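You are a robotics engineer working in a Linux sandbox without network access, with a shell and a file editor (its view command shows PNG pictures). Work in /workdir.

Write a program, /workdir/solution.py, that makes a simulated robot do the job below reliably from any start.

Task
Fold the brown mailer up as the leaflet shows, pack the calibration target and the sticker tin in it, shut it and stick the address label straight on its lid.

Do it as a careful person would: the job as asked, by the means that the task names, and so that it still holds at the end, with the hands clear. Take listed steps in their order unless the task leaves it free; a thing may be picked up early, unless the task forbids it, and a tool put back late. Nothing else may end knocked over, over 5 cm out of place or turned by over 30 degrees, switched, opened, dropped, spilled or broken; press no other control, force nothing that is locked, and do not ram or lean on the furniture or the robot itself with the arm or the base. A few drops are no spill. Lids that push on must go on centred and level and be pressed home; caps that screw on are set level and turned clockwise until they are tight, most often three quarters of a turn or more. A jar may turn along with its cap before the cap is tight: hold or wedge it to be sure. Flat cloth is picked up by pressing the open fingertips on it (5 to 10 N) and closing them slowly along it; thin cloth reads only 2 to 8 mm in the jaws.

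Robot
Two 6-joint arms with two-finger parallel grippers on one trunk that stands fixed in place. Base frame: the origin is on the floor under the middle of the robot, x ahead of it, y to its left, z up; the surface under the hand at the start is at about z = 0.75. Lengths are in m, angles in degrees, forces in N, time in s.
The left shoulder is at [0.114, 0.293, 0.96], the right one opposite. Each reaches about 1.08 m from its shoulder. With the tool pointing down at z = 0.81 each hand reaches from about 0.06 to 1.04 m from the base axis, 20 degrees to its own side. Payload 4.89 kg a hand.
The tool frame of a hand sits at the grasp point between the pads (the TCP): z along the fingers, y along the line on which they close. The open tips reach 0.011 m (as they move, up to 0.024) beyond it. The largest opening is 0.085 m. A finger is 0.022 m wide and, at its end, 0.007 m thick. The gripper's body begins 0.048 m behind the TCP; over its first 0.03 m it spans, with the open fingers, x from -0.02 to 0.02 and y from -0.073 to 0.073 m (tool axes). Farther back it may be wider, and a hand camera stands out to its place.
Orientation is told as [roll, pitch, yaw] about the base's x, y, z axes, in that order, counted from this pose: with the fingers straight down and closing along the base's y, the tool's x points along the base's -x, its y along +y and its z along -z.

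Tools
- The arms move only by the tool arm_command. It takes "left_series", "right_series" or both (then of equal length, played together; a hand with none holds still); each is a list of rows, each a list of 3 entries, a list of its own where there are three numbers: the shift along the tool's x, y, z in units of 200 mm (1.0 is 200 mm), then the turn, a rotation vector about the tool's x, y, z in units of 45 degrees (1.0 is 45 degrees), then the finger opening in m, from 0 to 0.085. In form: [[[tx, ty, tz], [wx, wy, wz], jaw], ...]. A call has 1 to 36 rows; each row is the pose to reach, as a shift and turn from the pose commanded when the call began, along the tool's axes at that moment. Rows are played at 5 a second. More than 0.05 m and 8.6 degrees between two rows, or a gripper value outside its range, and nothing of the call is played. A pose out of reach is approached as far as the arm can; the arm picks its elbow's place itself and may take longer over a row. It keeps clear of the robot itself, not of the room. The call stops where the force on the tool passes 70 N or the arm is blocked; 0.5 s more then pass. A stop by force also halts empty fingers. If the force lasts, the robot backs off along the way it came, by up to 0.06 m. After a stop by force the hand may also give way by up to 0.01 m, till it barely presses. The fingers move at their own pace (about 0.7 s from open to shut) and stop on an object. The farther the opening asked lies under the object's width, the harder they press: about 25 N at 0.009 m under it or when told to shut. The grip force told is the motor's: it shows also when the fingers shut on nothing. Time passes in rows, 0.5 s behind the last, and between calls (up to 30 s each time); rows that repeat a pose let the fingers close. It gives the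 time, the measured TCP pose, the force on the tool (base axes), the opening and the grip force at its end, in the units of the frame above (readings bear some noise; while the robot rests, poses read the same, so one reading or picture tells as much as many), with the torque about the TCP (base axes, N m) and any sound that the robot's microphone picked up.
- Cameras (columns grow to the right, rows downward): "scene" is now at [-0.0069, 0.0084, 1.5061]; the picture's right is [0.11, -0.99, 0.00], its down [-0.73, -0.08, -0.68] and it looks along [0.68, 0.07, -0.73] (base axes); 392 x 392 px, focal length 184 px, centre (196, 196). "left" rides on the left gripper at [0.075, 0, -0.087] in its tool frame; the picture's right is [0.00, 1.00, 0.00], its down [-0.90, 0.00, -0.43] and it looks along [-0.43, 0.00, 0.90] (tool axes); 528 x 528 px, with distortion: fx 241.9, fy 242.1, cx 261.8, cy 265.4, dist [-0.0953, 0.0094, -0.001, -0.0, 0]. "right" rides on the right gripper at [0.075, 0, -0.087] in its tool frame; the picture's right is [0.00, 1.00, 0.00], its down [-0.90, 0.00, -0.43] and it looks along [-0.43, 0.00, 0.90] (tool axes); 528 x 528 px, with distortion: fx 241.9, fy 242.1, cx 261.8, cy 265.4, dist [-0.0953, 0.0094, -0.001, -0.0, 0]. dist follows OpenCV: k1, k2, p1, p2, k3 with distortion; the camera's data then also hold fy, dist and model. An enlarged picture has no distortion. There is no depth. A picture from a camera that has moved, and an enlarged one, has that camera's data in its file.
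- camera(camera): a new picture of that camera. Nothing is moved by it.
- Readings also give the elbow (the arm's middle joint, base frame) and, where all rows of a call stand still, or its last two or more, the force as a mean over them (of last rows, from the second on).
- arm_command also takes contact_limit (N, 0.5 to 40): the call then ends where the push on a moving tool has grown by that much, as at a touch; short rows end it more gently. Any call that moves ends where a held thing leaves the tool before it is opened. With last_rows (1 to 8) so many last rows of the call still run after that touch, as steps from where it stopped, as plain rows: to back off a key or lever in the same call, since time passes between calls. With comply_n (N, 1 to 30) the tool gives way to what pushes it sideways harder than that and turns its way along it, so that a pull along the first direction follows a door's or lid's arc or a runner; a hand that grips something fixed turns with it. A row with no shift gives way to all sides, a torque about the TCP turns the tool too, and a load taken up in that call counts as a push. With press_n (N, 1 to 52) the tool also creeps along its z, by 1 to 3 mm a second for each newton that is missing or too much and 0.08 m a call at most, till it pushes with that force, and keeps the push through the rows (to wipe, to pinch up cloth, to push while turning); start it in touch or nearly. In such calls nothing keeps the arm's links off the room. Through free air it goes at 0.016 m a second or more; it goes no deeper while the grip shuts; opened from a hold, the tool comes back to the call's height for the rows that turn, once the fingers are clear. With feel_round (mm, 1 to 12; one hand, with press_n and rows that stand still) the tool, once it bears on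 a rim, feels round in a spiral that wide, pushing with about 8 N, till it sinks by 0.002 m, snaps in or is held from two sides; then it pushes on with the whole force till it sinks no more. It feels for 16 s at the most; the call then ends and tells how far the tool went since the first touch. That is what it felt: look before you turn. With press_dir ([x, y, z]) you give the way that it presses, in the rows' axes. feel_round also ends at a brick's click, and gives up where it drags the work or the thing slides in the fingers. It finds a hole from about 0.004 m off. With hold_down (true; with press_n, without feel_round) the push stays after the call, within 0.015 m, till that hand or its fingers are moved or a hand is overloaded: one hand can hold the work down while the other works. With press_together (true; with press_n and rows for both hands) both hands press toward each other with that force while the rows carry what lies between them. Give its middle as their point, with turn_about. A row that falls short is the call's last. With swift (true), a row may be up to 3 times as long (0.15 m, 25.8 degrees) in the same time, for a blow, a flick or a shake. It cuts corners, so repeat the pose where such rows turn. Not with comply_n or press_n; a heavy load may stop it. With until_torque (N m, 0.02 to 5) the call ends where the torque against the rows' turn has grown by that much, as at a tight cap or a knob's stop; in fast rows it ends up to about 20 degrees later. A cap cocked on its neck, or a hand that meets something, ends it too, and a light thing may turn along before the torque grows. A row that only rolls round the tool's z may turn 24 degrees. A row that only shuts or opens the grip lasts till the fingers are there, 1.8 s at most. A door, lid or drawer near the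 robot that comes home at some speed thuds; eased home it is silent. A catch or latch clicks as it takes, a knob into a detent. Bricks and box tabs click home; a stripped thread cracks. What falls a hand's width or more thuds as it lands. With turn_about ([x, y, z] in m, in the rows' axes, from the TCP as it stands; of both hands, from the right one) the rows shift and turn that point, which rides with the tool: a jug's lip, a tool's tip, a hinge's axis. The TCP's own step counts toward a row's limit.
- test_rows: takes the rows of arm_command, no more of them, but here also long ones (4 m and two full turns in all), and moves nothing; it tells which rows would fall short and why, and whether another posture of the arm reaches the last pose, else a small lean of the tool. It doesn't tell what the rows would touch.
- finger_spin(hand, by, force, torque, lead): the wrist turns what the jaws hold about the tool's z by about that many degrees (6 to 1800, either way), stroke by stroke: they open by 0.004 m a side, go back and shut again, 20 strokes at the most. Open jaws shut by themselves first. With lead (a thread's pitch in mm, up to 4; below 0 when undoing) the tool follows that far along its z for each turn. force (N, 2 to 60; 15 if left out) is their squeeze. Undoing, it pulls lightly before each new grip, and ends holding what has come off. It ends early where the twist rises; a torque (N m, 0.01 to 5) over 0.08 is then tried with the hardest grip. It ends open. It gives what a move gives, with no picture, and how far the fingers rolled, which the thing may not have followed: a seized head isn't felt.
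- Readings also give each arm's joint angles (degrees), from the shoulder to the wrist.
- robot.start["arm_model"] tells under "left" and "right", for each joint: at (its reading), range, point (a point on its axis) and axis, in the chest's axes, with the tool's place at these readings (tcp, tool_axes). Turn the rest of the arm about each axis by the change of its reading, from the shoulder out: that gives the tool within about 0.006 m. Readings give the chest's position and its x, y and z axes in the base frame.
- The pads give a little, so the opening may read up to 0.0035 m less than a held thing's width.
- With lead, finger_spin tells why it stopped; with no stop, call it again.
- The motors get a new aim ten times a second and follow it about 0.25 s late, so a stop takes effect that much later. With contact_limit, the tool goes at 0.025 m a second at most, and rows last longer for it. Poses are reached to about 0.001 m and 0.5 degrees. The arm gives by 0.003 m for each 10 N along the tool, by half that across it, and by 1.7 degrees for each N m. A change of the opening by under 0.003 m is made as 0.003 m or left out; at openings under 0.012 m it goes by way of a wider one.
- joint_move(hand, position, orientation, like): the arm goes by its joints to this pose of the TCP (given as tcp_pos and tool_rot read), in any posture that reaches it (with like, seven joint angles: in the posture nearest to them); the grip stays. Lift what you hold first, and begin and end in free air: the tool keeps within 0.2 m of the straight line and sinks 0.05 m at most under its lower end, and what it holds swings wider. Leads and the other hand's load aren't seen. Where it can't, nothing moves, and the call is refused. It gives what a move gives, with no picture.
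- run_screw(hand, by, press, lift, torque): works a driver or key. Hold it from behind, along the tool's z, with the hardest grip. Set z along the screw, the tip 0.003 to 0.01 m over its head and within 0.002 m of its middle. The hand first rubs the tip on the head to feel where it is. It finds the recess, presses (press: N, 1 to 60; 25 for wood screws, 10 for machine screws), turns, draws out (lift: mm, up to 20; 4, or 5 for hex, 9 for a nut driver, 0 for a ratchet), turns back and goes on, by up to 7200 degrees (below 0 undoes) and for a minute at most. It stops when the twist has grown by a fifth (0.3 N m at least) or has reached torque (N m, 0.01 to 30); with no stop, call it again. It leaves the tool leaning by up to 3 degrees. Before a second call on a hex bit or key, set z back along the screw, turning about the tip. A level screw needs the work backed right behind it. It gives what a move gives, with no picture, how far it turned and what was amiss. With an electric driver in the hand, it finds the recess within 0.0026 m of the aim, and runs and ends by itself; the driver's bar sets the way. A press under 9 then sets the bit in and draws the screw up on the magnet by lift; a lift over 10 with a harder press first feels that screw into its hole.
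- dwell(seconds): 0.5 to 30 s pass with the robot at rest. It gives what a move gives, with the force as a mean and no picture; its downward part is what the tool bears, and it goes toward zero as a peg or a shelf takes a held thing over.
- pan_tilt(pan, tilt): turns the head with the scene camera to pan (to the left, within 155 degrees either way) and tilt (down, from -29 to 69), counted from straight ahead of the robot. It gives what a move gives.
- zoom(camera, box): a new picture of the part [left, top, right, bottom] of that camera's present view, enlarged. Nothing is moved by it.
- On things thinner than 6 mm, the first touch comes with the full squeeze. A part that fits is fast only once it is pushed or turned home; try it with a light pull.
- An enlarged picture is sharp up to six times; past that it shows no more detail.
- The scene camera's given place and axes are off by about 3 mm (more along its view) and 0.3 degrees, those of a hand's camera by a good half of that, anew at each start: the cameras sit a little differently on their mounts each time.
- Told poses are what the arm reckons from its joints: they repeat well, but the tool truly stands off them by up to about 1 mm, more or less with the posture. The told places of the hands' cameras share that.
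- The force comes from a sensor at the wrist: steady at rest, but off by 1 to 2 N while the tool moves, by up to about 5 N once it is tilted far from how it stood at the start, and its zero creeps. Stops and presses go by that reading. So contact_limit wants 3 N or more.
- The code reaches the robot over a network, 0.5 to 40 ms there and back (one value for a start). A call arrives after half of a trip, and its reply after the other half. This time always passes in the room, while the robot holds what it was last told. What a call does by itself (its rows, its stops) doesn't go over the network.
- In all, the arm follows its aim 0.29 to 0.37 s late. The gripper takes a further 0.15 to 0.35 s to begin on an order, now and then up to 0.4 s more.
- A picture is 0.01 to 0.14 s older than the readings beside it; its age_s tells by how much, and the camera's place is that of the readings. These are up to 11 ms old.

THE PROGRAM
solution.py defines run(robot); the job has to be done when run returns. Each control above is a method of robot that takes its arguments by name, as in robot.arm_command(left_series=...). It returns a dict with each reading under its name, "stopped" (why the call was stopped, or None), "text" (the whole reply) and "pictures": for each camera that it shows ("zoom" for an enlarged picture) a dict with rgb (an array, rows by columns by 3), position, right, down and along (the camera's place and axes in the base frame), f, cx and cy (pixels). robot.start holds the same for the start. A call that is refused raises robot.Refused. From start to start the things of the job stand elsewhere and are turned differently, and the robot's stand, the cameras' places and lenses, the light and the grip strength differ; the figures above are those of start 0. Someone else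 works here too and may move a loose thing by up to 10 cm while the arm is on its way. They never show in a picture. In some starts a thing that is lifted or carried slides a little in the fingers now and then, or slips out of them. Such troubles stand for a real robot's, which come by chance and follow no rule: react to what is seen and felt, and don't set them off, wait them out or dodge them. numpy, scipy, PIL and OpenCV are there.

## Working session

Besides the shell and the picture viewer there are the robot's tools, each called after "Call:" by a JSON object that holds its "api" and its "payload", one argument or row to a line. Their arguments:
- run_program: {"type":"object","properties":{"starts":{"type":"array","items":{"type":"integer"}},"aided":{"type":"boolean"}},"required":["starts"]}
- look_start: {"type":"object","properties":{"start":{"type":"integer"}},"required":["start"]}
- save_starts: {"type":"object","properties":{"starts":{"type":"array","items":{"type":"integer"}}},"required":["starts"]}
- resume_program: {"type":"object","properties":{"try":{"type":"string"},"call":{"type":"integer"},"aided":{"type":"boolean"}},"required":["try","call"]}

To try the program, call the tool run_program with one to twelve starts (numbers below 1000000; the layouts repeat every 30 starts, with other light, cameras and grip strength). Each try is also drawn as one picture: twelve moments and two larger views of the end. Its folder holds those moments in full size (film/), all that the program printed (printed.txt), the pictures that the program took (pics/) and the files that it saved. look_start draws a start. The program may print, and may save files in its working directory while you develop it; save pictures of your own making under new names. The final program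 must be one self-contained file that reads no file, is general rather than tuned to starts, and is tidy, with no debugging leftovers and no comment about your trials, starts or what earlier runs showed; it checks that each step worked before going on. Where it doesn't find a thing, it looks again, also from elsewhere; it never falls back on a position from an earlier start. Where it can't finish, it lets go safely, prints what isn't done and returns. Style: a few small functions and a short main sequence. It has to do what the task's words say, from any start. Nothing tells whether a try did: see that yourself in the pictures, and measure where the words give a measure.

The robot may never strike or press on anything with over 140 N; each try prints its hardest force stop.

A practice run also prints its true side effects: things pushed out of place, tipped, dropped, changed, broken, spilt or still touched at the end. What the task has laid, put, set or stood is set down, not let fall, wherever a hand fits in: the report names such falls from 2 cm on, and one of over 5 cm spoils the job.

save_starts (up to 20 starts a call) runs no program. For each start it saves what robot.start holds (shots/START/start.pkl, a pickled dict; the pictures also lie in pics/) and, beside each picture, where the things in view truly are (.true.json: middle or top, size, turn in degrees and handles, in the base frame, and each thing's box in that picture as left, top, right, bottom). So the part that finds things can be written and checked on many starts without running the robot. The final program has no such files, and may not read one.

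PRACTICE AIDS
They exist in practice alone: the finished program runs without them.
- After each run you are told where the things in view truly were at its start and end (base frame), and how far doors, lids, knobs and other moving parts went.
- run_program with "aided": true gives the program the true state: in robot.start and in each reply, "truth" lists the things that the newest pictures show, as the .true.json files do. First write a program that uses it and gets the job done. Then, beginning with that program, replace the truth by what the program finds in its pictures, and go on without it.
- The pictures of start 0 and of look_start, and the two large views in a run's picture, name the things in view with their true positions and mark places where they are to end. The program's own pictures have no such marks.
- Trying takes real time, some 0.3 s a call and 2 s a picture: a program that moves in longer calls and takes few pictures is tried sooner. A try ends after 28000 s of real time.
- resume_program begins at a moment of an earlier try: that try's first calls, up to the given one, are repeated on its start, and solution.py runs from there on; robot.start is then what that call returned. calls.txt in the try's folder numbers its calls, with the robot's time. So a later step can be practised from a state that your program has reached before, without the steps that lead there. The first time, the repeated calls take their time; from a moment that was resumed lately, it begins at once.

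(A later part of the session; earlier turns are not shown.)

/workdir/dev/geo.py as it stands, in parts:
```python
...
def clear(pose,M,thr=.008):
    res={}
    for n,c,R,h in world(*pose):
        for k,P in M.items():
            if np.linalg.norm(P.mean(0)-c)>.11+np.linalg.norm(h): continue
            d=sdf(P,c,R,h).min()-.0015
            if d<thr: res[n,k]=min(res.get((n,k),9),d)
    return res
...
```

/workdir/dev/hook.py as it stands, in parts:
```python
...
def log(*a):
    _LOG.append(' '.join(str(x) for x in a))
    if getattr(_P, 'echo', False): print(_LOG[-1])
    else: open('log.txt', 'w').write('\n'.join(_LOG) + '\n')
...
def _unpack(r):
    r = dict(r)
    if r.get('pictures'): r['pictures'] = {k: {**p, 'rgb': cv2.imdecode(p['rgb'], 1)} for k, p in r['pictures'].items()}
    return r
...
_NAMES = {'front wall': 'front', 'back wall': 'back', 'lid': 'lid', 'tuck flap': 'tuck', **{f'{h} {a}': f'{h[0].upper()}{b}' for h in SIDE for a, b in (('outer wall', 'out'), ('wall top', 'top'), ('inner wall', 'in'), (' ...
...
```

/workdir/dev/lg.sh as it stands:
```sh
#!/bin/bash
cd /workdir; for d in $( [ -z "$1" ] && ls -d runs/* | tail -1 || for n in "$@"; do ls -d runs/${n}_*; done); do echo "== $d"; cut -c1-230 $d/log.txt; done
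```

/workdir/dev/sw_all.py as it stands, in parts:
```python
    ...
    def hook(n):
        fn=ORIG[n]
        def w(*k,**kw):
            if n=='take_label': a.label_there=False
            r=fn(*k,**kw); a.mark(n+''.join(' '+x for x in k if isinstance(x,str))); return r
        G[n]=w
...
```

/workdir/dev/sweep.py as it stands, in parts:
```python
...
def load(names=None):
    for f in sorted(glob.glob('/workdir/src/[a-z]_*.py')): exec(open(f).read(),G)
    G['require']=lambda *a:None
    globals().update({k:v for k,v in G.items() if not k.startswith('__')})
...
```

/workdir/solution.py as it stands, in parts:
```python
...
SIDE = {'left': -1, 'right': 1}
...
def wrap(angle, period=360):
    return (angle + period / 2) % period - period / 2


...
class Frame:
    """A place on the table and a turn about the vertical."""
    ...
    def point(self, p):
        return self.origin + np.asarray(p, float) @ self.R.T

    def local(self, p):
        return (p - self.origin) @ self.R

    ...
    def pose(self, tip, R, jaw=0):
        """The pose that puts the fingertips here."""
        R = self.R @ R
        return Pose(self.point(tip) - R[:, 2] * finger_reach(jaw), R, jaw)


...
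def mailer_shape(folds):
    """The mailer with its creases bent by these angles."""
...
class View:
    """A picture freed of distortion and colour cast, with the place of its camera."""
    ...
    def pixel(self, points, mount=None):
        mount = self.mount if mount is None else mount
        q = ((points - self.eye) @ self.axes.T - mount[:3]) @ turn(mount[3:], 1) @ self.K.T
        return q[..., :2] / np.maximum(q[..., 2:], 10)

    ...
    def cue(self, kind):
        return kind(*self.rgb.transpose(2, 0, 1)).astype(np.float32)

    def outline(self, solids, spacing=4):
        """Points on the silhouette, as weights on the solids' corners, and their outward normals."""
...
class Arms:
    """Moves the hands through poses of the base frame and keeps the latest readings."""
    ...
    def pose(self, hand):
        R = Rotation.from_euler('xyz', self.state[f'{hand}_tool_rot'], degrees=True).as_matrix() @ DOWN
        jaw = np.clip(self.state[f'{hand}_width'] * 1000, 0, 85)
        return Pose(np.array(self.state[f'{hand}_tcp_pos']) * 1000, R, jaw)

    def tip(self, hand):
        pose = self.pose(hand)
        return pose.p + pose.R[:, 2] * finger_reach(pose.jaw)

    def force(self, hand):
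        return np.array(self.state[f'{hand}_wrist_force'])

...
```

Call:
{"api": "run_program", "payload": {
  "starts": [0,1,2,10,11,14],
  "aided": true
}}

```text
start 0: the program ran to its end; ended at 35 s after 24 calls; force stops 0; side effects: none; picture: runs/035_start0/film.png
truly, at the start (base frame, m): brown mailer middle [0.668, 0.173, 0.751], turned -119.0 degrees; calibration target middle [0.735, 0.479, 0.766], turned -102.0 degrees; brown mailer inside top [0.671, 0.171, 0.753], turned -119.0 degrees; sticker tin middle [0.818, 0.454, 0.766], turned -114.0 degrees; address label middle [0.674, -0.185, 0.825], turned -76.0 degrees; brown mailer right inner wall middle [0.579, 0.014, 0.751], turned to -0.0 degrees (shut 90.0, open 0.0); brown mailer left front ear middle [0.651, 0.305, 0.751], turned to -0.0 degrees (shut 90.0, open 0.0); brown mailer right wall top middle [0.594, 0.042, 0.751], turned to -0.0 degrees (shut 90.0, open 0.0); kitting board middle [0.772, 0.468, 0.754], turned -107.0 degrees; brown mailer right outer wall middle [0.61, 0.07, 0.751], turned to -0.0 degrees (shut 90.0, open 0.0); brown mailer right back ear middle [0.684, 0.04, 0.751], turned to 0.0 degrees (shut 90.0, open 0.0); label feeder middle [0.733, -0.17, 0.787], turned -76.0 degrees; brown mailer right front ear middle [0.546, 0.118, 0.751], turned to -0.0 degrees (shut 90.0, open 0.0); brown mailer left inner wall middle [0.756, 0.331, 0.751], turned to -0.0 degrees (shut 90.0, open 0.0); brown mailer left wall top middle [0.741, 0.304, 0.751], turned to -0.0 degrees (shut 90.0, open 0.0); brown mailer left outer wall middle [0.725, 0.275, 0.751], turned to -0.0 degrees (shut 90.0, open 0.0)
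truly, at the end (base frame, m): brown mailer middle [0.518, 0.061, 0.752], turned -92.0 degrees; calibration target middle [0.735, 0.479, 0.766], turned -102.0 degrees; brown mailer inside top [0.522, 0.06, 0.753], turned -92.0 degrees; sticker tin middle [0.818, 0.454, 0.766], turned -114.0 degrees; address label middle [0.674, -0.185, 0.825], turned -76.0 degrees; brown mailer right wall top middle [0.514, -0.089, 0.752], turned to 0.0 degrees (shut 90.0, open 0.0); brown mailer left wall top middle [0.522, 0.21, 0.752], turned to 0.0 degrees (shut 90.0, open 0.0); brown mailer right inner wall middle [0.513, -0.121, 0.752], turned to 0.0 degrees (shut 90.0, open 0.0); brown mailer left inner wall middle [0.523, 0.242, 0.752], turned to -0.0 degrees (shut 90.0, open 0.0); brown mailer right outer wall middle [0.515, -0.057, 0.751], turned to -0.0 degrees (shut 90.0, open 0.0); brown mailer left outer wall middle [0.521, 0.178, 0.752], turned to 0.0 degrees (shut 90.0, open 0.0); brown mailer left front ear middle [0.442, 0.17, 0.751], turned to -0.7 degrees (shut 90.0, open 0.0); brown mailer right front ear middle [0.436, -0.045, 0.752], turned to 0.0 degrees (shut 90.0, open 0.0); brown mailer right back ear middle [0.594, -0.049, 0.752], turned to 0.1 degrees (shut 90.0, open 0.0); brown mailer left back ear middle [0.6, 0.166, 0.752], turned to 0.0 degrees (shut 90.0, open 0.0); brown mailer front wall middle [0.438, 0.063, 0.752], turned to 0.1 degrees (shut 90.0, open 0.0)
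truly, parts that move: brown mailer right inner wall turns from 90 (shut) to 0 (open) degrees: -0 at the start, -0 to -0 on the way, 0 at the end; brown mailer left front ear turns from 90 (shut) to 0 (open) degrees: -0 at the start, -0.7 to -0 on the way, -0.7 at the end; brown mailer right wall top turns from 90 (shut) to 0 (open) degrees: -0 at the start, -0 to -0 on the way, 0 at the end; brown mailer right outer wall turns from 90 (shut) to 0 (open) degrees: -0 at the start, -0 to -0 on the way, -0 at the end; brown mailer right back ear turns from 90 (shut) to 0 (open) degrees: 0 at the start, 0 to 0.1 on the way, 0.1 at the end; brown mailer right front ear turns from 90 (shut) to 0 (open) degrees: -0 at the start, -0 to -0 on the way, 0 at the end; brown mailer left inner wall turns from 90 (shut) to 0 (open) degrees: -0 at the start, -0 to -0 on the way, -0 at the end; brown mailer left wall top turns from 90 (shut) to 0 (open) degrees: -0 at the start, -0 to -0 on the way, 0 at the end

start 1: the program ran to its end; ended at 107 s after 74 calls; force stops 0; side effects: none; picture: runs/035_start1/film.png
truly, at the start (base frame, m): brown mailer middle [0.668, 0.019, 0.751], turned 0.0 degrees; calibration target middle [0.604, 0.434, 0.766], turned 81.0 degrees; brown mailer inside top [0.668, 0.023, 0.753], turned 0.0 degrees; sticker tin middle [0.52, 0.454, 0.766], turned 69.0 degrees; address label middle [0.548, -0.218, 0.825], turned -100.0 degrees; brown mailer left lid wing middle [0.571, 0.179, 0.751], turned to 0.0 degrees (shut 90.0, open 0.0); label feeder middle [0.608, -0.229, 0.787], turned -100.0 degrees; kitting board middle [0.567, 0.443, 0.754], turned 76.0 degrees; brown mailer tuck flap middle [0.669, 0.254, 0.751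], turned to -0.0 degrees (shut 90.0, open 0.0); brown mailer lid middle [0.669, 0.178, 0.751], turned to -0.0 degrees (shut 90.0, open 0.0); brown mailer left back ear middle [0.561, 0.099, 0.751], turned to 0.0 degrees (shut 90.0, open 0.0); brown mailer left front ear middle [0.56, -0.06, 0.751], turned to -0.0 degrees (shut 90.0, open 0.0); brown mailer front wall middle [0.668, -0.061, 0.751], turned to 0.0 degrees (shut 90.0, open 0.0); brown mailer back wall middle [0.668, 0.1, 0.751], turned to -0.0 degrees (shut 90.0, open 0.0); brown mailer left outer wall middle [0.55, 0.019, 0.751], turned to -0.0 degrees (shut 90.0, open 0.0); brown mailer left wall top middle [0.518, 0.02, 0.751], turned to -0.0 degrees (shut 90.0, open 0.0)
truly, at the end (base frame, m): brown mailer middle [0.668, 0.019, 0.751], turned 0.0 degrees; calibration target middle [0.604, 0.434, 0.766], turned 81.0 degrees; brown mailer inside top [0.668, 0.023, 0.753], turned 0.0 degrees; sticker tin middle [0.52, 0.454, 0.766], turned 69.0 degrees; address label middle [0.548, -0.218, 0.825], turned -100.0 degrees; brown mailer right front ear middle [0.775, -0.061, 0.751], turned to -0.0 degrees (shut 90.0, open 0.0); brown mailer left back ear middle [0.561, 0.099, 0.751], turned to 0.0 degrees (shut 90.0, open 0.0); brown mailer right wall top middle [0.818, 0.018, 0.751], turned to -0.0 degrees (shut 90.0, open 0.0); brown mailer left wall top middle [0.518, 0.02, 0.751], turned to -0.0 degrees (shut 90.0, open 0.0); brown mailer right outer wall middle [0.785, 0.018, 0.751], turned to -0.0 degrees (shut 90.0, open 0.0); brown mailer right inner wall middle [0.849, 0.018, 0.751], turned to -0.0 degrees (shut 90.0, open 0.0); brown mailer left outer wall middle [0.55, 0.019, 0.751], turned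 to -0.0 degrees (shut 90.0, open 0.0); brown mailer left inner wall middle [0.487, 0.02, 0.751], turned to -0.0 degrees (shut 90.0, open 0.0); brown mailer left lid wing middle [0.571, 0.179, 0.751], turned to 0.0 degrees (shut 90.0, open 0.0); brown mailer back wall middle [0.668, 0.1, 0.751], turned to -0.0 degrees (shut 90.0, open 0.0); brown mailer front wall middle [0.668, -0.061, 0.751], turned to 0.0 degrees (shut 90.0, open 0.0)
truly, parts that move: brown mailer left lid wing turns from 90 (shut) to 0 (open) degrees: 0 at the start, 0 to 0 on the way, 0 at the end; brown mailer tuck flap turns from 90 (shut) to 0 (open) degrees: -0 at the start, -0 to -0 on the way, -0 at the end; brown mailer lid turns from 90 (shut) to 0 (open) degrees: -0 at the start, -0 to -0 on the way, -0 at the end; brown mailer left back ear turns from 90 (shut) to 0 (open) degrees: 0 at the start, 0 to 0 on the way, 0 at the end; brown mailer left front ear turns from 90 (shut) to 0 (open) degrees: -0 at the start, -0 to -0 on the way, -0 at the end; brown mailer front wall turns from 90 (shut) to 0 (open) degrees: 0 at the start, 0 to 0 on the way, 0 at the end; brown mailer back wall turns from 90 (shut) to 0 (open) degrees: -0 at the start, -0 to -0 on the way, -0 at the end; brown mailer left outer wall turns from 90 (shut) to 0 (open) degrees: -0 at the start, -0 to -0 on the way, -0 at the end

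start 2: the program ran to its end; ended at 32 s after 24 calls; force stops 0; side effects: none; picture: runs/035_start2/film.png
truly, at the start (base frame, m): brown mailer middle [0.719, -0.059, 0.751], turned -121.0 degrees; calibration target middle [0.738, 0.283, 0.766], turned 179.0 degrees; brown mailer inside top [0.722, -0.061, 0.753], turned -121.0 degrees; sticker tin middle [0.729, 0.198, 0.766], turned 167.0 degrees; address label middle [0.692, -0.36, 0.825], turned -60.0 degrees; label feeder middle [0.745, -0.33, 0.787], turned -60.0 degrees; brown mailer right inner wall middle [0.626, -0.215, 0.751], turned to -0.0 degrees (shut 90.0, open 0.0); kitting board middle [0.734, 0.245, 0.754], turned 174.0 degrees; brown mailer right wall top middle [0.642, -0.188, 0.751], turned to -0.0 degrees (shut 90.0, open 0.0); brown mailer right back ear middle [0.732, -0.192, 0.751], turned to 0.0 degrees (shut 90.0, open 0.0); brown mailer right outer wall middle [0.659, -0.16, 0.751], turned to -0.0 degrees (shut 90.0, open 0.0); brown mailer right lid wing middle [0.806, -0.225, 0.751], turned to 0.0 degrees (shut 90.0, open 0.0); brown mailer left front ear middle [0.706, 0.073, 0.751], turned to -0.0 degrees (shut 90.0, open 0.0); brown mailer right front ear middle [0.596, -0.111, 0.751], turned to -0.0 degrees (shut 90.0, open 0.0); brown mailer front wall middle [0.65, -0.018, 0.751], turned to 0.0 degrees (shut 90.0, open 0.0); brown mailer left inner wall middle [0.812, 0.096, 0.751], turned to -0.0 degrees (shut 90.0, open 0.0)
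truly, at the end (base frame, m): brown mailer middle [0.567, -0.044, 0.752], turned -88.0 degrees; calibration target middle [0.738, 0.283, 0.766], turned 179.0 degrees; brown mailer inside top [0.571, -0.044, 0.753], turned -88.0 degrees; sticker tin middle [0.729, 0.198, 0.766], turned 167.0 degrees; address label middle [0.692, -0.36, 0.825], turned -60.0 degrees; brown mailer left wall top middle [0.562, 0.106, 0.752], turned to 0.1 degrees (shut 90.0, open 0.0); brown mailer right wall top middle [0.572, -0.194, 0.752], turned to 0.0 degrees (shut 90.0, open 0.0); brown mailer left inner wall middle [0.561, 0.137, 0.752], turned to 0.0 degrees (shut 90.0, open 0.0); brown mailer right inner wall middle [0.573, -0.225, 0.752], turned to -0.0 degrees (shut 90.0, open 0.0); brown mailer left outer wall middle [0.563, 0.073, 0.752], turned to 0.0 degrees (shut 90.0, open 0.0); brown mailer right outer wall middle [0.571, -0.162, 0.752], turned to 0.0 degrees (shut 90.0, open 0.0); brown mailer right front ear middle [0.492, -0.154, 0.751], turned to -0.4 degrees (shut 90.0, open 0.0); brown mailer left front ear middle [0.485, 0.061, 0.751], turned to 0.0 degrees (shut 90.0, open 0.0); brown mailer left back ear middle [0.643, 0.066, 0.752], turned to 0.2 degrees (shut 90.0, open 0.0); brown mailer right back ear middle [0.65, -0.149, 0.752], turned to 0.0 degrees (shut 90.0, open 0.0); brown mailer front wall middle [0.487, -0.047, 0.751], turned to -0.2 degrees (shut 90.0, open 0.0)
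truly, parts that move: brown mailer right inner wall turns from 90 (shut) to 0 (open) degrees: -0 at the start, -0 to -0 on the way, -0 at the end; brown mailer right wall top turns from 90 (shut) to 0 (open) degrees: -0 at the start, -0 to -0 on the way, 0 at the end; brown mailer right back ear turns from 90 (shut) to 0 (open) degrees: 0 at the start, 0 to 0 on the way, 0 at the end; brown mailer right outer wall turns from 90 (shut) to 0 (open) degrees: -0 at the start, -0 to -0 on the way, 0 at the end; brown mailer right lid wing turns from 90 (shut) to 0 (open) degrees: 0 at the start, 0 to 0 on the way, 0 at the end; brown mailer left front ear turns from 90 (shut) to 0 (open) degrees: -0 at the start, -0 to -0 on the way, 0 at the end; brown mailer right front ear turns from 90 (shut) to 0 (open) degrees: -0 at the start, -1.5 to -0 on the way, -0.4 at the end; brown mailer front wall turns from 90 (shut) to 0 (open) degrees: 0 at the start, -0.2 to 0 on the way, -0.2 at the end

start 10: the program ran to its end; ended at 34 s after 24 calls; force stops 0; side effects: none; picture: runs/035_start10/film.png
truly, at the start (base frame, m): brown mailer middle [0.723, -0.086, 0.751], turned -124.0 degrees; calibration target middle [0.744, 0.297, 0.766], turned 120.0 degrees; brown mailer inside top [0.726, -0.088, 0.753], turned -124.0 degrees; sticker tin middle [0.666, 0.261, 0.766], turned 108.0 degrees; address label middle [0.69, -0.391, 0.825], turned -63.0 degrees; kitting board middle [0.709, 0.281, 0.754], turned 115.0 degrees; brown mailer right inner wall middle [0.623, -0.237, 0.751], turned to -0.0 degrees (shut 90.0, open 0.0); brown mailer right wall top middle [0.64, -0.211, 0.751], turned to -0.0 degrees (shut 90.0, open 0.0); brown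 mailer right front ear middle [0.598, -0.132, 0.751], turned to -0.0 degrees (shut 90.0, open 0.0); brown mailer right outer wall middle [0.658, -0.184, 0.751], turned to -0.0 degrees (shut 90.0, open 0.0); brown mailer left front ear middle [0.716, 0.047, 0.751], turned to -0.0 degrees (shut 90.0, open 0.0); brown mailer right back ear middle [0.729, -0.219, 0.751], turned to 0.0 degrees (shut 90.0, open 0.0); label feeder middle [0.744, -0.362, 0.787], turned -63.0 degrees; brown mailer front wall middle [0.656, -0.042, 0.751], turned to 0.0 degrees (shut 90.0, open 0.0); brown mailer right lid wing middle [0.802, -0.256, 0.751], turned to 0.0 degrees (shut 90.0, open 0.0); brown mailer left outer wall middle [0.788, 0.012, 0.751], turned to -0.0 degrees (shut 90.0, open 0.0)
truly, at the end (base frame, m): brown mailer middle [0.616, -0.042, 0.752], turned -92.0 degrees; calibration target middle [0.744, 0.297, 0.766], turned 120.0 degrees; brown mailer inside top [0.62, -0.042, 0.753], turned -92.0 degrees; sticker tin middle [0.666, 0.261, 0.766], turned 108.0 degrees; address label middle [0.69, -0.391, 0.825], turned -63.0 degrees; brown mailer right wall top middle [0.612, -0.192, 0.752], turned to 0.0 degrees (shut 90.0, open 0.0); brown mailer left wall top middle [0.62, 0.108, 0.752], turned to -0.0 degrees (shut 90.0, open 0.0); brown mailer right inner wall middle [0.611, -0.223, 0.752], turned to 0.0 degrees (shut 90.0, open 0.0); brown mailer right outer wall middle [0.613, -0.16, 0.752], turned to 0.0 degrees (shut 90.0, open 0.0); brown mailer left outer wall middle [0.619, 0.075, 0.752], turned to 0.2 degrees (shut 90.0, open 0.0); brown mailer left inner wall middle [0.621, 0.139, 0.752], turned to -0.0 degrees (shut 90.0, open 0.0); brown mailer left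 front ear middle [0.54, 0.067, 0.752], turned to 1.1 degrees (shut 90.0, open 0.0); brown mailer right front ear middle [0.534, -0.147, 0.751], turned to 0.0 degrees (shut 90.0, open 0.0); brown mailer right back ear middle [0.692, -0.152, 0.752], turned to 0.1 degrees (shut 90.0, open 0.0); brown mailer left back ear middle [0.698, 0.063, 0.752], turned to 0.0 degrees (shut 90.0, open 0.0); brown mailer front wall middle [0.536, -0.04, 0.751], turned to -0.2 degrees (shut 90.0, open 0.0)
truly, parts that move: brown mailer right inner wall turns from 90 (shut) to 0 (open) degrees: -0 at the start, -0 to -0 on the way, 0 at the end; brown mailer right wall top turns from 90 (shut) to 0 (open) degrees: -0 at the start, -0 to -0 on the way, 0 at the end; brown mailer right front ear turns from 90 (shut) to 0 (open) degrees: -0 at the start, -0 to -0 on the way, 0 at the end; brown mailer right outer wall turns from 90 (shut) to 0 (open) degrees: -0 at the start, -0 to -0 on the way, 0 at the end; brown mailer left front ear turns from 90 (shut) to 0 (open) degrees: -0 at the start, -0 to 1.1 on the way, 1.1 at the end; brown mailer right back ear turns from 90 (shut) to 0 (open) degrees: 0 at the start, 0 to 0.1 on the way, 0.1 at the end; brown mailer front wall turns from 90 (shut) to 0 (open) degrees: 0 at the start, -0.2 to 0 on the way, -0.2 at the end; brown mailer right lid wing turns from 90 (shut) to 0 (open) degrees: 0 at the start, 0 to 0.2 on the way, 0.2 at the end

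start 11: the program ran to its end; ended at 30 s after 21 calls; force stops 1, the hardest at 70 N; side effects: none; picture: runs/035_start11/film.png
truly, at the start (base frame, m): brown mailer middle [0.554, 0.001, 0.751], turned -53.0 degrees; calibration target middle [0.544, 0.431, 0.766], turned -99.0 degrees; brown mailer inside top [0.557, 0.003, 0.753], turned -53.0 degrees; sticker tin middle [0.628, 0.41, 0.766], turned -111.0 degrees; address label middle [0.486, -0.265, 0.825], turned -80.0 degrees; kitting board middle [0.581, 0.422, 0.754], turned -104.0 degrees; brown mailer right front ear middle [0.555, -0.133, 0.751], turned to -0.0 degrees (shut 90.0, open 0.0); brown mailer right outer wall middle [0.624, -0.093, 0.751], turned to -0.0 degrees (shut 90.0, open 0.0); brown mailer front wall middle [0.49, -0.047, 0.751], turned to 0.0 degrees (shut 90.0, open 0.0); label feeder middle [0.546, -0.254, 0.787], turned -80.0 degrees; brown mailer right wall top middle [0.644, -0.119, 0.751], turned to -0.0 degrees (shut 90.0, open 0.0); brown mailer right inner wall middle [0.663, -0.144, 0.751], turned to -0.0 degrees (shut 90.0, open 0.0); brown mailer right back ear middle [0.681, -0.037, 0.751], turned to 0.0 degrees (shut 90.0, open 0.0); brown mailer back wall middle [0.618, 0.049, 0.751], turned to -0.0 degrees (shut 90.0, open 0.0); table scale tare button middle [0.694, 0.72, 0.769], slid to -0.0 (shut 0.0, open 0.002); brown mailer left front ear middle [0.426, 0.039, 0.751], turned to -0.0 degrees (shut 90.0, open 0.0)
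truly, at the end (base frame, m): brown mailer middle [0.552, 0.003, 0.752], turned -52.0 degrees; calibration target middle [0.544, 0.431, 0.766], turned -99.0 degrees; brown mailer inside top [0.555, 0.005, 0.753], turned -52.0 degrees; sticker tin middle [0.628, 0.41, 0.766], turned -111.0 degrees; address label middle [0.486, -0.265, 0.825], turned -80.0 degrees; brown mailer left front ear middle [0.424, 0.039, 0.752], turned to 0.0 degrees (shut 90.0, open 0.0); brown mailer right back ear middle [0.68, -0.034, 0.752], turned to 0.0 degrees (shut 90.0, open 0.0); brown mailer right wall top middle [0.644, -0.116, 0.752], turned to 0.0 degrees (shut 90.0, open 0.0); brown mailer left wall top middle [0.46, 0.121, 0.752], turned to 0.0 degrees (shut 90.0, open 0.0); brown mailer left outer wall middle [0.48, 0.096, 0.752], turned to 0.0 degrees (shut 90.0, open 0.0); brown mailer right outer wall middle [0.624, -0.09, 0.752], turned to 0.0 degrees (shut 90.0, open 0.0); brown mailer right inner wall middle [0.663, -0.141, 0.752], turned to 0.0 degrees (shut 90.0, open 0.0); brown mailer left inner wall middle [0.441, 0.146, 0.752], turned to 0.0 degrees (shut 90.0, open 0.0); brown mailer right lid wing middle [0.738, 0.023, 0.752], turned to 0.0 degrees (shut 90.0, open 0.0); brown mailer front wall middle [0.489, -0.046, 0.752], turned to 0.0 degrees (shut 90.0, open 0.0); brown mailer back wall middle [0.616, 0.052, 0.752], turned to -0.0 degrees (shut 90.0, open 0.0)
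truly, parts that move: brown mailer right front ear turns from 90 (shut) to 0 (open) degrees: -0 at the start, -0 to -0 on the way, -0 at the end; brown mailer right outer wall turns from 90 (shut) to 0 (open) degrees: -0 at the start, -0 to -0 on the way, 0 at the end; brown mailer front wall turns from 90 (shut) to 0 (open) degrees: 0 at the start, 0 to 0 on the way, 0 at the end; brown mailer right wall top turns from 90 (shut) to 0 (open) degrees: -0 at the start, -0 to -0 on the way, 0 at the end; brown mailer right inner wall turns from 90 (shut) to 0 (open) degrees: -0 at the start, -0 to -0 on the way, 0 at the end; brown mailer right back ear turns from 90 (shut) to 0 (open) degrees: 0 at the start, 0 to 0 on the way, 0 at the end; brown mailer back wall turns from 90 (shut) to 0 (open) degrees: -0 at the start, -0 to -0 on the way, -0 at the end; table scale tare button slides from 0 (shut) to 2 (open) mm: -0 at the start, -0 to -0 on the way, -0 at the end

start 14: the program ran to its end; ended at 117 s after 78 calls; force stops 0; side effects: none; picture: runs/035_start14/film.png
truly, at the start (base frame, m): brown mailer middle [0.686, 0.135, 0.751], turned 45.0 degrees; calibration target middle [0.798, 0.499, 0.766], turned -175.0 degrees; brown mailer inside top [0.683, 0.138, 0.753], turned 45.0 degrees; sticker tin middle [0.798, 0.413, 0.766], turned 173.0 degrees; address label middle [0.624, -0.158, 0.825], turned -102.0 degrees; label feeder middle [0.684, -0.17, 0.787], turned -102.0 degrees; brown mailer left front ear middle [0.666, 0.003, 0.751], turned to -0.0 degrees (shut 90.0, open 0.0); brown mailer left inner wall middle [0.558, 0.007, 0.751], turned to -0.0 degrees (shut 90.0, open 0.0); brown mailer left wall top middle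 [0.58, 0.029, 0.751], turned to -0.0 degrees (shut 90.0, open 0.0); brown mailer left outer wall middle [0.603, 0.052, 0.751], turned to -0.0 degrees (shut 90.0, open 0.0); brown mailer right lid wing middle [0.641, 0.318, 0.751], turned to 0.0 degrees (shut 90.0, open 0.0); brown mailer tuck flap middle [0.519, 0.301, 0.751], turned to -0.0 degrees (shut 90.0, open 0.0); brown mailer front wall middle [0.742, 0.079, 0.751], turned to 0.0 degrees (shut 90.0, open 0.0); brown mailer left back ear middle [0.554, 0.115, 0.751], turned to 0.0 degrees (shut 90.0, open 0.0); brown mailer lid middle [0.572, 0.248, 0.751], turned to -0.0 degrees (shut 90.0, open 0.0); brown mailer right back ear middle [0.705, 0.267, 0.751], turned to 0.0 degrees (shut 90.0, open 0.0)
truly, at the end (base frame, m): brown mailer middle [0.696, 0.081, 0.752], turned -6.0 degrees; calibration target middle [0.798, 0.499, 0.766], turned -175.0 degrees; brown mailer inside top [0.697, 0.085, 0.753], turned -6.0 degrees; sticker tin middle [0.798, 0.413, 0.766], turned 173.0 degrees; address label middle [0.624, -0.158, 0.825], turned -102.0 degrees; brown mailer left front ear middle [0.582, 0.013, 0.752], turned to 0.1 degrees (shut 90.0, open 0.0); brown mailer right back ear middle [0.811, 0.149, 0.752], turned to 0.0 degrees (shut 90.0, open 0.0); brown mailer right wall top middle [0.845, 0.067, 0.752], turned to 0.1 degrees (shut 90.0, open 0.0); brown mailer left wall top middle [0.547, 0.096, 0.751], turned to 0.0 degrees (shut 90.0, open 0.0); brown mailer left outer wall middle [0.579, 0.093, 0.752], turned to -0.0 degrees (shut 90.0, open 0.0); brown mailer right outer wall middle [0.813, 0.07, 0.752], turned to -0.0 degrees (shut 90.0, open 0.0); brown mailer right inner wall middle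 [0.877, 0.064, 0.752], turned to 0.0 degrees (shut 90.0, open 0.0); brown mailer left inner wall middle [0.516, 0.099, 0.752], turned to -0.0 degrees (shut 90.0, open 0.0); brown mailer right lid wing middle [0.809, 0.231, 0.752], turned to 0.0 degrees (shut 90.0, open 0.0); brown mailer front wall middle [0.688, 0.001, 0.752], turned to 0.0 degrees (shut 90.0, open 0.0); brown mailer back wall middle [0.704, 0.161, 0.752], turned to -0.0 degrees (shut 90.0, open 0.0)
truly, parts that move: brown mailer left front ear turns from 90 (shut) to 0 (open) degrees: -0 at the start, -0 to 0.1 on the way, 0.1 at the end; brown mailer left inner wall turns from 90 (shut) to 0 (open) degrees: -0 at the start, -0 to -0 on the way, -0 at the end; brown mailer left wall top turns from 90 (shut) to 0 (open) degrees: -0 at the start, -0 to -0 on the way, 0 at the end; brown mailer left outer wall turns from 90 (shut) to 0 (open) degrees: -0 at the start, -0 to -0 on the way, -0 at the end; brown mailer right lid wing turns from 90 (shut) to 0 (open) degrees: 0 at the start, 0 to 0 on the way, 0 at the end; brown mailer tuck flap turns from 90 (shut) to 0 (open) degrees: -0 at the start, -0 to -0 on the way, -0 at the end; brown mailer front wall turns from 90 (shut) to 0 (open) degrees: 0 at the start, 0 to 0 on the way, 0 at the end; brown mailer left back ear turns from 90 (shut) to 0 (open) degrees: 0 at the start, 0 to 0 on the way, 0 at the end
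```

```bash
cd /workdir; dev/lg.sh 035 036 037 038 039 040
```

```text
== runs/035_start0
#0 0s survey
   #4 feeder (727.2,-169.7,284.2) err(-1.7,-5.6,0.2) sup 0.66
   edge 492.0 -89.8 board (769.3,466.8,72.9) err(1.9,-2.2,-0.1) blank (667.7,172.8,241.0) err(0.3,-0.2,0.0) [ 1.16  2.13  3.54  0.05  0.01 -0.38] [ 0.65  2.71  0.12  0.03  0.15 -0.33]
#8 11s bring_to_station
   #12 mailer (668.5,173.4,241.1) err(-0.5,0.2,0.1) sup 0.94 | 
   #16 mailer (668.4,172.1,241.4) err(0.6,0.8,0.4) sup 0.83 | 
#16 21s slide_blank
   #24 mailer (518.2,61.4,-91.4) err(-0.4,0.2,0.6) sup 0.94 | 
#24 35s raise_front_wall
dev stop
end #24 35s real 39s cpu 7s | 
== runs/035_start1
#0 0s survey
   #4 feeder (611.0,-229.7,260.1) err(0.2,3.0,0.1) sup 0.64
   edge 442.0 -90.0 board (567.1,440.1,76.4) err(-2.8,-0.8,0.4) blank (667.9,19.4,-0.2) err(-0.1,0.4,-0.2) [ 1.92  0.77  3.41  0.14 -0.05  0.06] [ 1.64  1.04  1.1   0.3  -0.02  0.05]
#8 10s bring_to_station
   #12 mailer (668.5,19.5,-0.2) err(0.5,0.5,-0.2) sup 0.97 | 
   #16 mailer (668.6,19.9,-0.3) err(0.6,0.9,-0.3) sup 0.35 | 
   #20 mailer (668.6,19.3,-0.2) err(0.6,0.3,-0.2) sup 0.97 | 
   #24 mailer (668.6,19.7,-0.2) err(0.6,0.7,-0.2) sup 0.35 | 
   #28 mailer (668.5,19.3,-0.2) err(0.5,0.3,-0.2) sup 0.97 | 
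   #32 mailer (668.4,19.9,-0.2) err(0.4,0.9,-0.2) sup 0.34 | 
   #36 mailer (668.6,19.5,-0.2) err(0.6,0.5,-0.2) sup 0.97 | 
   #40 mailer (668.6,19.7,-0.2) err(0.6,0.7,-0.2) sup 0.34 | 
   #44 mailer (668.7,19.5,-0.2) err(0.7,0.5,-0.2) sup 0.96 | 
   #48 mailer (668.3,20.0,-0.3) err(0.3,1.0,-0.3) sup 0.34 | 
   #52 mailer (668.5,19.3,-0.2) err(0.5,0.3,-0.2) sup 0.96 | 
   #56 mailer (668.3,19.6,-0.2) err(0.3,0.6,-0.2) sup 0.34 | 
   #60 mailer (668.5,19.2,-0.2) err(0.5,0.2,-0.2) sup 0.96 | 
   #64 mailer (668.3,19.8,-0.2) err(0.3,0.8,-0.2) sup 0.34 | 
   #68 mailer (668.8,19.1,-0.2) err(0.8,0.1,-0.2) sup 0.96 | 
   #72 mailer (669.1,19.1,-0.2) err(1.1,0.1,-0.2) sup 0.34 | 
PRINT Stopped because the flat mailer does not get to the table's edge. Not done: fold the mailer, pack the calibration target, pack the sticker tin, shut the lid, stick the label on.
#72 100s let_go
end #74 107s real 112s cpu 27s | 
== runs/035_start10
#0 0s survey
   #4 feeder (741.6,-363.1,297.2) err(-0.1,-2.6,0.2) sup 0.64
   edge 592.0 -90.0 board (709.3,281.0,114.8) err(-0.1,-0.2,-0.2) blank (723.0,-86.0,236.4) err(-0.0,-0.1,0.4) [ 0.   -0.28  1.76  0.04 -0.09 -0.1 ] [1.14 0.08 6.77 0.02 0.02 0.03]
#8 10s bring_to_station
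   #12 mailer (723.7,-86.7,236.4) err(0.2,1.0,0.4) sup 0.88 | 
   #16 mailer (723.3,-85.9,237.0) err(-0.2,0.1,1.0) sup 0.65 | 
#16 20s slide_blank
   #24 mailer (616.0,-42.7,-91.6) err(0.7,0.0,0.4) sup 0.92 | 
#24 34s raise_front_wall
dev stop
end #24 34s real 38s cpu 8s | 
== runs/035_start11
#0 0s survey
   #4 feeder (545.1,-251.9,279.9) err(-2.2,-0.5,-0.1) sup 0.57
   edge 394.0 -89.6 board (580.0,417.4,76.1) err(4.7,0.2,0.1) blank (553.1,0.1,307.2) err(0.1,-1.3,0.2) [-0.27  0.1   4.54  0.2   0.37 -0.12] [ 0.14 -0.3   2.19  0.12  0.1  -0.3 ]
#8 10s bring_to_station
   #12 mailer (552.0,0.4,307.2) err(-0.7,-1.9,0.2) sup 0.94 | 
   #16 mailer (552.2,-0.5,307.8) err(0.1,-2.3,0.8) sup 0.78 | 
#16 20s slide_blank
   #19 stopped in row 4 (left hand): the force on the tool passed its limit a
PRINT Stopped because the arm was stopped: stopped in row 4 (left hand): the force on the tool passed its limit at 70 N (the readings are from after the stop); the commanded pose is now the measured one. Not done: fold the mailer,
#19 24s let_go
end #21 30s real 32s cpu 6s | 
== runs/035_start14
#0 0s survey
   #4 feeder (681.2,-170.2,258.5) err(0.8,-2.7,0.5) sup 0.58
   edge 541.0 -90.0 board (796.0,459.6,-0.0) blank (684.2,135.7,45.2) err(-0.7,1.8,0.2) [ 0.24  1.05  5.23 -0.01  0.11 -0.32] [ 0.36 -0.56 -3.86  0.07  0.06  0.12]
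#8 10s bring_to_station
   #12 mailer (684.6,135.1,45.2) err(-0.9,1.1,0.2) sup 0.89 | 
   #16 mailer (687.0,135.2,45.3) err(0.9,-0.5,0.3) sup 0.48 | 
   #20 mailer (684.5,135.3,45.2) err(-0.8,1.2,0.2) sup 0.91 | 
   #24 mailer (687.0,135.3,45.3) err(1.0,-0.5,0.3) sup 0.40 | 
   #28 mailer (684.5,135.4,45.2) err(-0.8,1.3,0.2) sup 0.89 | 
   #32 mailer (687.1,135.3,45.3) err(0.9,-0.6,0.3) sup 0.41 | 
   #36 mailer (684.7,135.3,45.2) err(-0.7,1.2,0.2) sup 0.91 | 
   #40 mailer (687.0,135.3,45.3) err(0.9,-0.5,0.3) sup 0.40 | 
   #44 mailer (684.5,135.2,45.2) err(-0.9,1.1,0.2) sup 0.86 | 
   #48 mailer (685.4,135.5,44.7) err(-0.1,0.7,-0.3) sup 0.50 | 
   #52 mailer (684.8,135.2,45.2) err(-0.7,1.0,0.2) sup 0.90 | 
   #56 mailer (687.0,135.6,45.3) err(1.1,-0.3,0.3) sup 0.39 | 
   #60 mailer (684.7,135.1,45.2) err(-0.8,1.0,0.2) sup 0.90 | 
   #64 mailer (685.7,135.7,44.7) err(0.3,0.8,-0.3) sup 0.47 | 
   #68 mailer (684.7,135.2,45.2) err(-0.8,1.0,0.2) sup 0.90 | 
   #72 mailer (686.9,135.1,45.3) err(0.7,-0.5,0.3) sup 0.60 | 
#72 99s slide_blank
PRINT Stopped because the flat mailer does not get to the table's edge. Not done: fold the mailer, pack the calibration target, pack the sticker tin, shut the lid, stick the label on.
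#76 113s let_go
end #78 117s real 142s cpu 45s | 
== runs/035_start2
#0 0s survey
   #4 feeder (743.2,-330.4,300.1) err(-0.5,-1.8,0.1) sup 0.68
   edge 541.0 -90.0 board (732.1,246.5,173.9) err(2.1,-1.3,-0.1) blank (718.3,-59.8,239.2) err(1.0,-0.2,0.2) [ 0.29  0.73  1.48  0.09 -0.15 -0.02] [-0.09  0.16  5.75  0.13 -0.01  0.05]
#8 10s bring_to_station
   #12 mailer (718.9,-60.3,239.3) err(1.2,0.6,0.3) sup 0.94 | 
   #16 mailer (719.7,-58.9,239.0) err(-0.4,0.6,-0.0) sup 0.86 | 
#16 19s slide_blank
   #24 mailer (566.4,-45.0,-88.0) err(1.0,-0.6,-0.0) sup 0.91 | 
#24 32s raise_front_wall
dev stop
end #24 32s real 39s cpu 6s | ls: cannot access 'runs/036_*': No such file or directory
ls: cannot access 'runs/037_*': No such file or directory
ls: cannot access 'runs/038_*': No such file or directory
ls: cannot access 'runs/039_*': No such file or directory
ls: cannot access 'runs/040_*': No such file or directory
```

```bash
cd /workdir; cat > dev/rp.py <<'E'
"""offline replay helpers: S = module of the current src + hooks"""
import sys,glob,pickle,types,numpy as np
from PIL import Image
np.set_printoptions(precision=1,suppress=True,linewidth=200)
def module(run=None):
    S=types.ModuleType('S')
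    src=open(f'/workdir/runs/{run}/solution.py').read() if run else ''.join(open(f).read() for f in sorted(glob.glob('/workdir/src/[a-z]_*.py')))+open('/workdir/dev/hook.py').read()
    exec(src+'\nSTOP_AT=[];REPLAY=None',S.__dict__); return S
S=module(); globals().update({k:v for k,v in S.__dict__.items() if not k.startswith('_') and k not in('run','log')})
_R={}
def rec(run):
    if run not in _R: _R[run]=pickle.load(open(f'/workdir/runs/{run}/rec.pkl','rb'))
    return _R[run]
def arms_at(run,n):
    R=rec(run); a=Arms(types.SimpleNamespace(start=R[0][2]))
    for _,_,r in R[1:n+1]: a.state.update({k:v for k,v in r.items() if k!='pictures'})
    L=[l for l in open(f'/workdir/runs/{run}/log.txt') if l.startswith('   edge')]
    if L: a.mounts={h:np.array(x.split(']')[0].split(),float) for h,x in zip(SIDE,L[0].split('[')[1:])}
    return a
def view(run,n):
    a=arms_at(run,n); (name,pic),=S._unpack(rec(run)[n][2])['pictures'].items()
    return View(name,pic,a.mounts[name],[a.pose(h) for h in SIDE])
def truth(run,n):
    T={}
    for _,_,r in rec(run)[:n+1]:
        t=r.get('truth') or []; T.update({x['name']:x for x in (t if isinstance(t,list) else t['things'])})
    return T
def tf(run,n,name='brown mailer'):
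    t=truth(run,n)[name]; return Frame(t['centre'][0]*1000,t['centre'][1]*1000,t['yaw'])
def draw(view,solids=None,cue=None,k=1):
    im=np.clip(view.rgb*200,0,255).astype(np.uint8) if cue is None else np.dstack([view.cue(cue)*255]*3).astype(np.uint8)
    im[view.clear<.5]=im[view.clear<.5]//2+np.array([60,0,0],np.uint8)
    im=cv2.resize(im,None,fx=k,fy=k,interpolation=cv2.INTER_CUBIC)
    if solids:
        w,n=view.outline(solids)
        for q in (view.pixel(w@np.vstack(solids))+.5)*k-.5: cv2.circle(im,(int(round(q[0])),int(round(q[1]))),0,(0,255,0),-1)
    return im
def show(ims,cols=3,out='/tmp/a.png',scale=1):
    ims=list(ims); ims+=[ims[0]*0]*(-len(ims)%cols)
    im=np.vstack([np.hstack(ims[i:i+cols]) for i in range(0,len(ims),cols)])
    Image.fromarray(cv2.resize(im,None,fx=scale,fy=scale,interpolation=cv2.INTER_AREA)).save(out)
def trace(run,a,b,f=None):
    for n in range(a,b+1):
        if n>=len(rec(run)): break
        name,kw,r=rec(run)[n]
        if name=='camera': continue
        A=arms_at(run,n); g=f or tf(run,n); T=truth(run,n)
        rows=len(kw.get('left_series') or kw.get('right_series') or [])
        hs=[h for h in SIDE if h+'_series' in kw] or list(SIDE)
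        m=T.get('brown mailer'); m=m and (g.local(np.array(m['centre'])*1000)[:2].round(),round(wrap(m['yaw']-g.yaw)),m['tilt'])
        print(n,f'{r["time_s"]:.0f}s',name[:3],rows,*[f'{h[0].upper()}{g.local(A.tip(h))} F{A.force(h)@g.R} j{A.pose(h).jaw:.1f}' for h in hs],(r['stopped'] or '')[:40],'click'*('click' in r['text']),m if f else '',
              ' '.join(f"{S._NAMES.get(k[13:],k[13:])}{t['now']:.0f}" for k,t in T.items() if abs(t.get('now',0))>1.5 and abs(t['now']-truth(run,max(n-1,0)).get(k,{}).get('now',0))>1))
E
cat > /tmp/t.py <<'E'
import sys; sys.path.insert(0,'/workdir/dev')
from rp import *
trace('035_start11',16,21,tf('035_start11',16)); print(rec('035_start11')[19][2]['text'][:900])
for s in (0,2,10): trace(f'035_start{s}',17,20)
ims=[]
for n in (15,16):
    v=view('035_start1',n); so=[tf('035_start1',n).point(s) for s in mailer_shape({})]; ims+=[draw(v,so),draw(v,so,card_cue)]
show(ims,2)
E
python3 /tmp/t.py
```

```text
17 21s arm 2 L[-146.6  -73.7   24.6] F[-0.4  0.1  0.9] j0.0 R[145.9  70.3  24.9] F[-0.5  0.4  0.3] j0.0   (array([0., 0.]), 0, 0) 
18 23s arm 6 L[-146.8  -73.8    0.2] F[-2.3 -1.1  7.5] j0.0 R[145.5  70.1   0.5] F[-0.5 -1.   5.2] j0.0   (array([0., 0.]), 0, 0) 
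19 24s arm 25 L[-141.6  -68.7    0.4] F[ 0.3 -0.3  2.3] j0.0 R[141.2  65.7   0.1] F[-0.1 -0.2  0.4] j0.0 stopped in row 4 (left hand): the force   (array([-3., -0.]), 0, 0) 
20 27s arm 8 L[-142.1  -69.3  175.8] F[-0.2 -0.1  0.2] j12.2   (array([ 2., -0.]), 1, 0) 
21 30s arm 8 R[141.3  65.9 175.9] F[-0.3  0.3 -0.5] j12.2   (array([-3., -0.]), 1, 0) 
time_s: 24.3
left_tcp_pos: [0.414, 0.0727, 0.7741]
left_tool_rot: [0.2, 0.1, 37.4]
left_wrist_force: [-0.1, -0.4, 2.3]
left_ft_torque: [-0.09, -0.13, 0.0]
left_width: 0.0
left_grip_force: 32.0
left_joint angles: [28.7, 23.7, 0.0, 124.3, 147.8, 89.9, 66.2]
left_elbow: [0.207, 0.3319, 1.349]
right_tcp_pos: [0.6915, -0.0723, 0.7738]
right_tool_rot: [0.1, -0.1, 37.3]
right_wrist_force: [-0.2, 0.0, 0.4]
right_ft_torque: [-0.01, -0.03, -0.01]
right_width: 0.0
right_grip_force: 32.0
right_joint angles: [18.1, 45.1, 0.0, 83.4, 128.6, 89.9, -19.2]
right_elbow: [0.3441, -0.32, 1.2602]
left joints allow a turn about the tool's z of: [240.0, -100.0]
right joints allow a turn about the tool's z of: [190.0, -150.0]
chest position: [-0.0, -0.0002, 0.9601]
chest axes: [[1.0, 0.0, 0.0], [0.0, 1.0, 0.0001], [0.0, -0.0001, 1.0]]
head pan, tilt: [5.9, 57.1]
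stops so far: 1, the hardest at 70 N
stopped in ro
17 23s arm 2 L[-147.5  -71.8   24.7] F[0.  0.  0.4] j0.0 R[145.8  72.2  25.4] F[-0.5  0.2  1. ] j0.0    
18 25s arm 6 L[-147.7  -71.4    0.1] F[ 0.6 -1.5  4.6] j0.0 R[145.7  72.4  -0.2] F[ 0.1 -0.5  3.3] j0.0    
19 31s arm 28 L[-139.6  -73.6   -2.4] F[-0.6  0.1 -0.5] j0.0 R[139.2  63.2  -0.2] F[0.1 4.6 7.9] j0.0    
20 32s arm 4 L[-141.7  -82.4  109.2] F[ 0.6  0.  -0.7] j0.0 R[142.9  68.2 109.2] F[-0.2  0.2 -0.6] j0.0    
17 20s arm 2 L[-145.7   71.9   25.7] F[0.2 0.1 0. ] j0.0 R[148.5 -69.9  24.8] F[-0.3  0.3  0.4] j0.0    
18 22s arm 6 L[-145.6   71.8   -0. ] F[ 0.3 -0.7  3.5] j0.0 R[148.8 -70.    0.3] F[ 1.4 -0.4  7.3] j0.0    
19 28s arm 26 L[-138.1   63.4   -0. ] F[-4.4  5.4  5.8] j0.0 R[138.8 -78.2  -2.7] F[ 3.4 -1.7  0. ] j0.0    
20 29s arm 4 L[-141.4   69.3  110. ] F[ 0.3  0.1 -0.2] j0.0 R[142.  -80.7 110.1] F[ 0.3 -0.5  0.2] j0.0    
17 24s arm 2 L[-146.   -71.7   25. ] F[-0.7 -0.1  0.1] j0.0 R[146.   73.8  24.8] F[0.1 0.6 0.7] j0.0    
18 26s arm 6 L[-146.1  -71.3   -0.5] F[-0.4  0.3  3.3] j0.0 R[145.9  73.6   0.3] F[ 1.3 -0.7  5.3] j0.0    
19 30s arm 20 L[-137.   -77.4   -2.4] F[-1.3  0.6  0.1] j0.0 R[138.7  64.7   0.3] F[2.9 4.3 6. ] j0.0    
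20 32s arm 4 L[-139.9  -78.8  110.1] F[ 0.1  0.9 -0.4] j0.0 R[144.9  70.7 109.7] F[ 0.3 -0.4 -0.5] j0.0    
```

View /tmp/a.png

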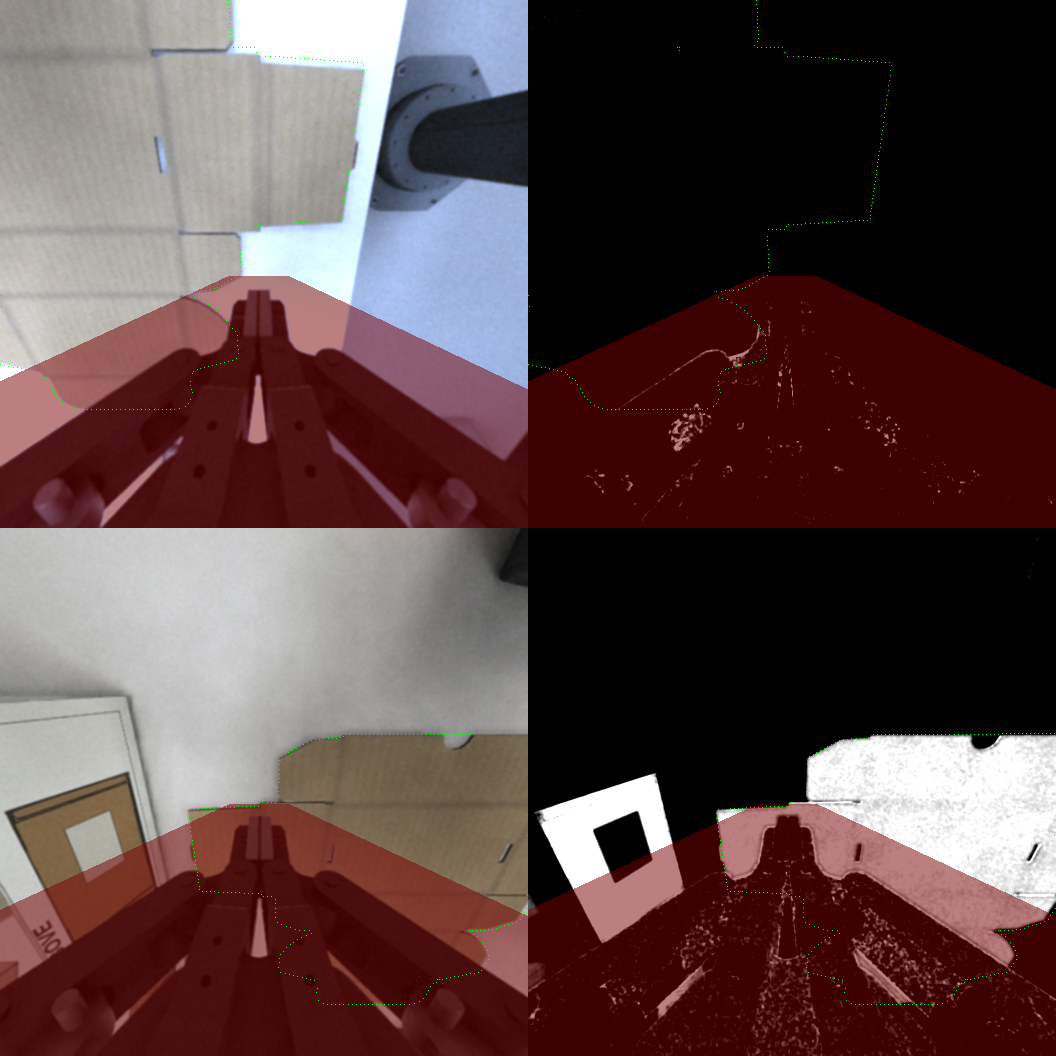

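```bash
cd /workdir; cat > /tmp/t.py <<'E'
import sys; sys.path.insert(0,'/workdir/dev')
from rp import *
keep=[]
S.View.table_colour0=S.View.table_colour
def tc(self):
    c=self.table_colour0(); keep.append((self.name,c,self.rgb[self.clear>0].mean(0))); return c
S.View.table_colour=tc
for run in ('035_start0','035_start1','035_start10','035_start11','035_start14'):
    keep.clear()
    for n,(name,kw,r) in enumerate(rec(run)[:25]):
        if name=='camera': view(run,n)
    for h in SIDE: print(run,h,*[f'{c.astype(int)}/{m[1]:.0f}' for k,c,m in keep if k==h])
E
python3 /tmp/t.py
```

```text
035_start0 left [171 165 159]/123 [147 142 137]/101 [154 148 143]/118 [158 153 148]/126 [171 165 159]/99
035_start0 right [178 168 159]/122 [177 168 159]/117 [185 175 166]/134 [146 137 128]/112 [182 171 162]/105
035_start1 left [175 156 135]/121 [162 145 126]/103 [160 143 124]/115 [127  99  68]/86 [164 146 127]/118 [111  87  59]/75
035_start1 right [166 157 139]/122 [163 155 137]/107 [170 161 142]/129 [173 164 144]/128 [158 150 132]/119 [151 143 126]/112
035_start10 left [161 149 140]/99 [164 152 143]/104 [149 139 130]/98 [153 142 133]/108 [155 144 134]/92
035_start10 right [176 165 154]/112 [162 153 143]/102 [171 161 150]/116 [131 122 112]/100 [133 123 113]/94
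035_start11 left [162 157 172]/128 [152 149 163]/104 [158 154 168]/112 [143 140 153]/83
035_start11 right [161 145 135]/117 [188 169 157]/116 [178 160 148]/118 [152 136 126]/97
035_start14 left [173 158 143]/110 [185 169 153]/112 [175 159 144]/117 [167 152 138]/109 [182 166 150]/122 [167 153 138]/109
035_start14 right [182 168 154]/113 [176 161 149]/107 [169 155 143]/111 [141 115 102]/95 [173 159 146]/114 [151 122 108]/102
```

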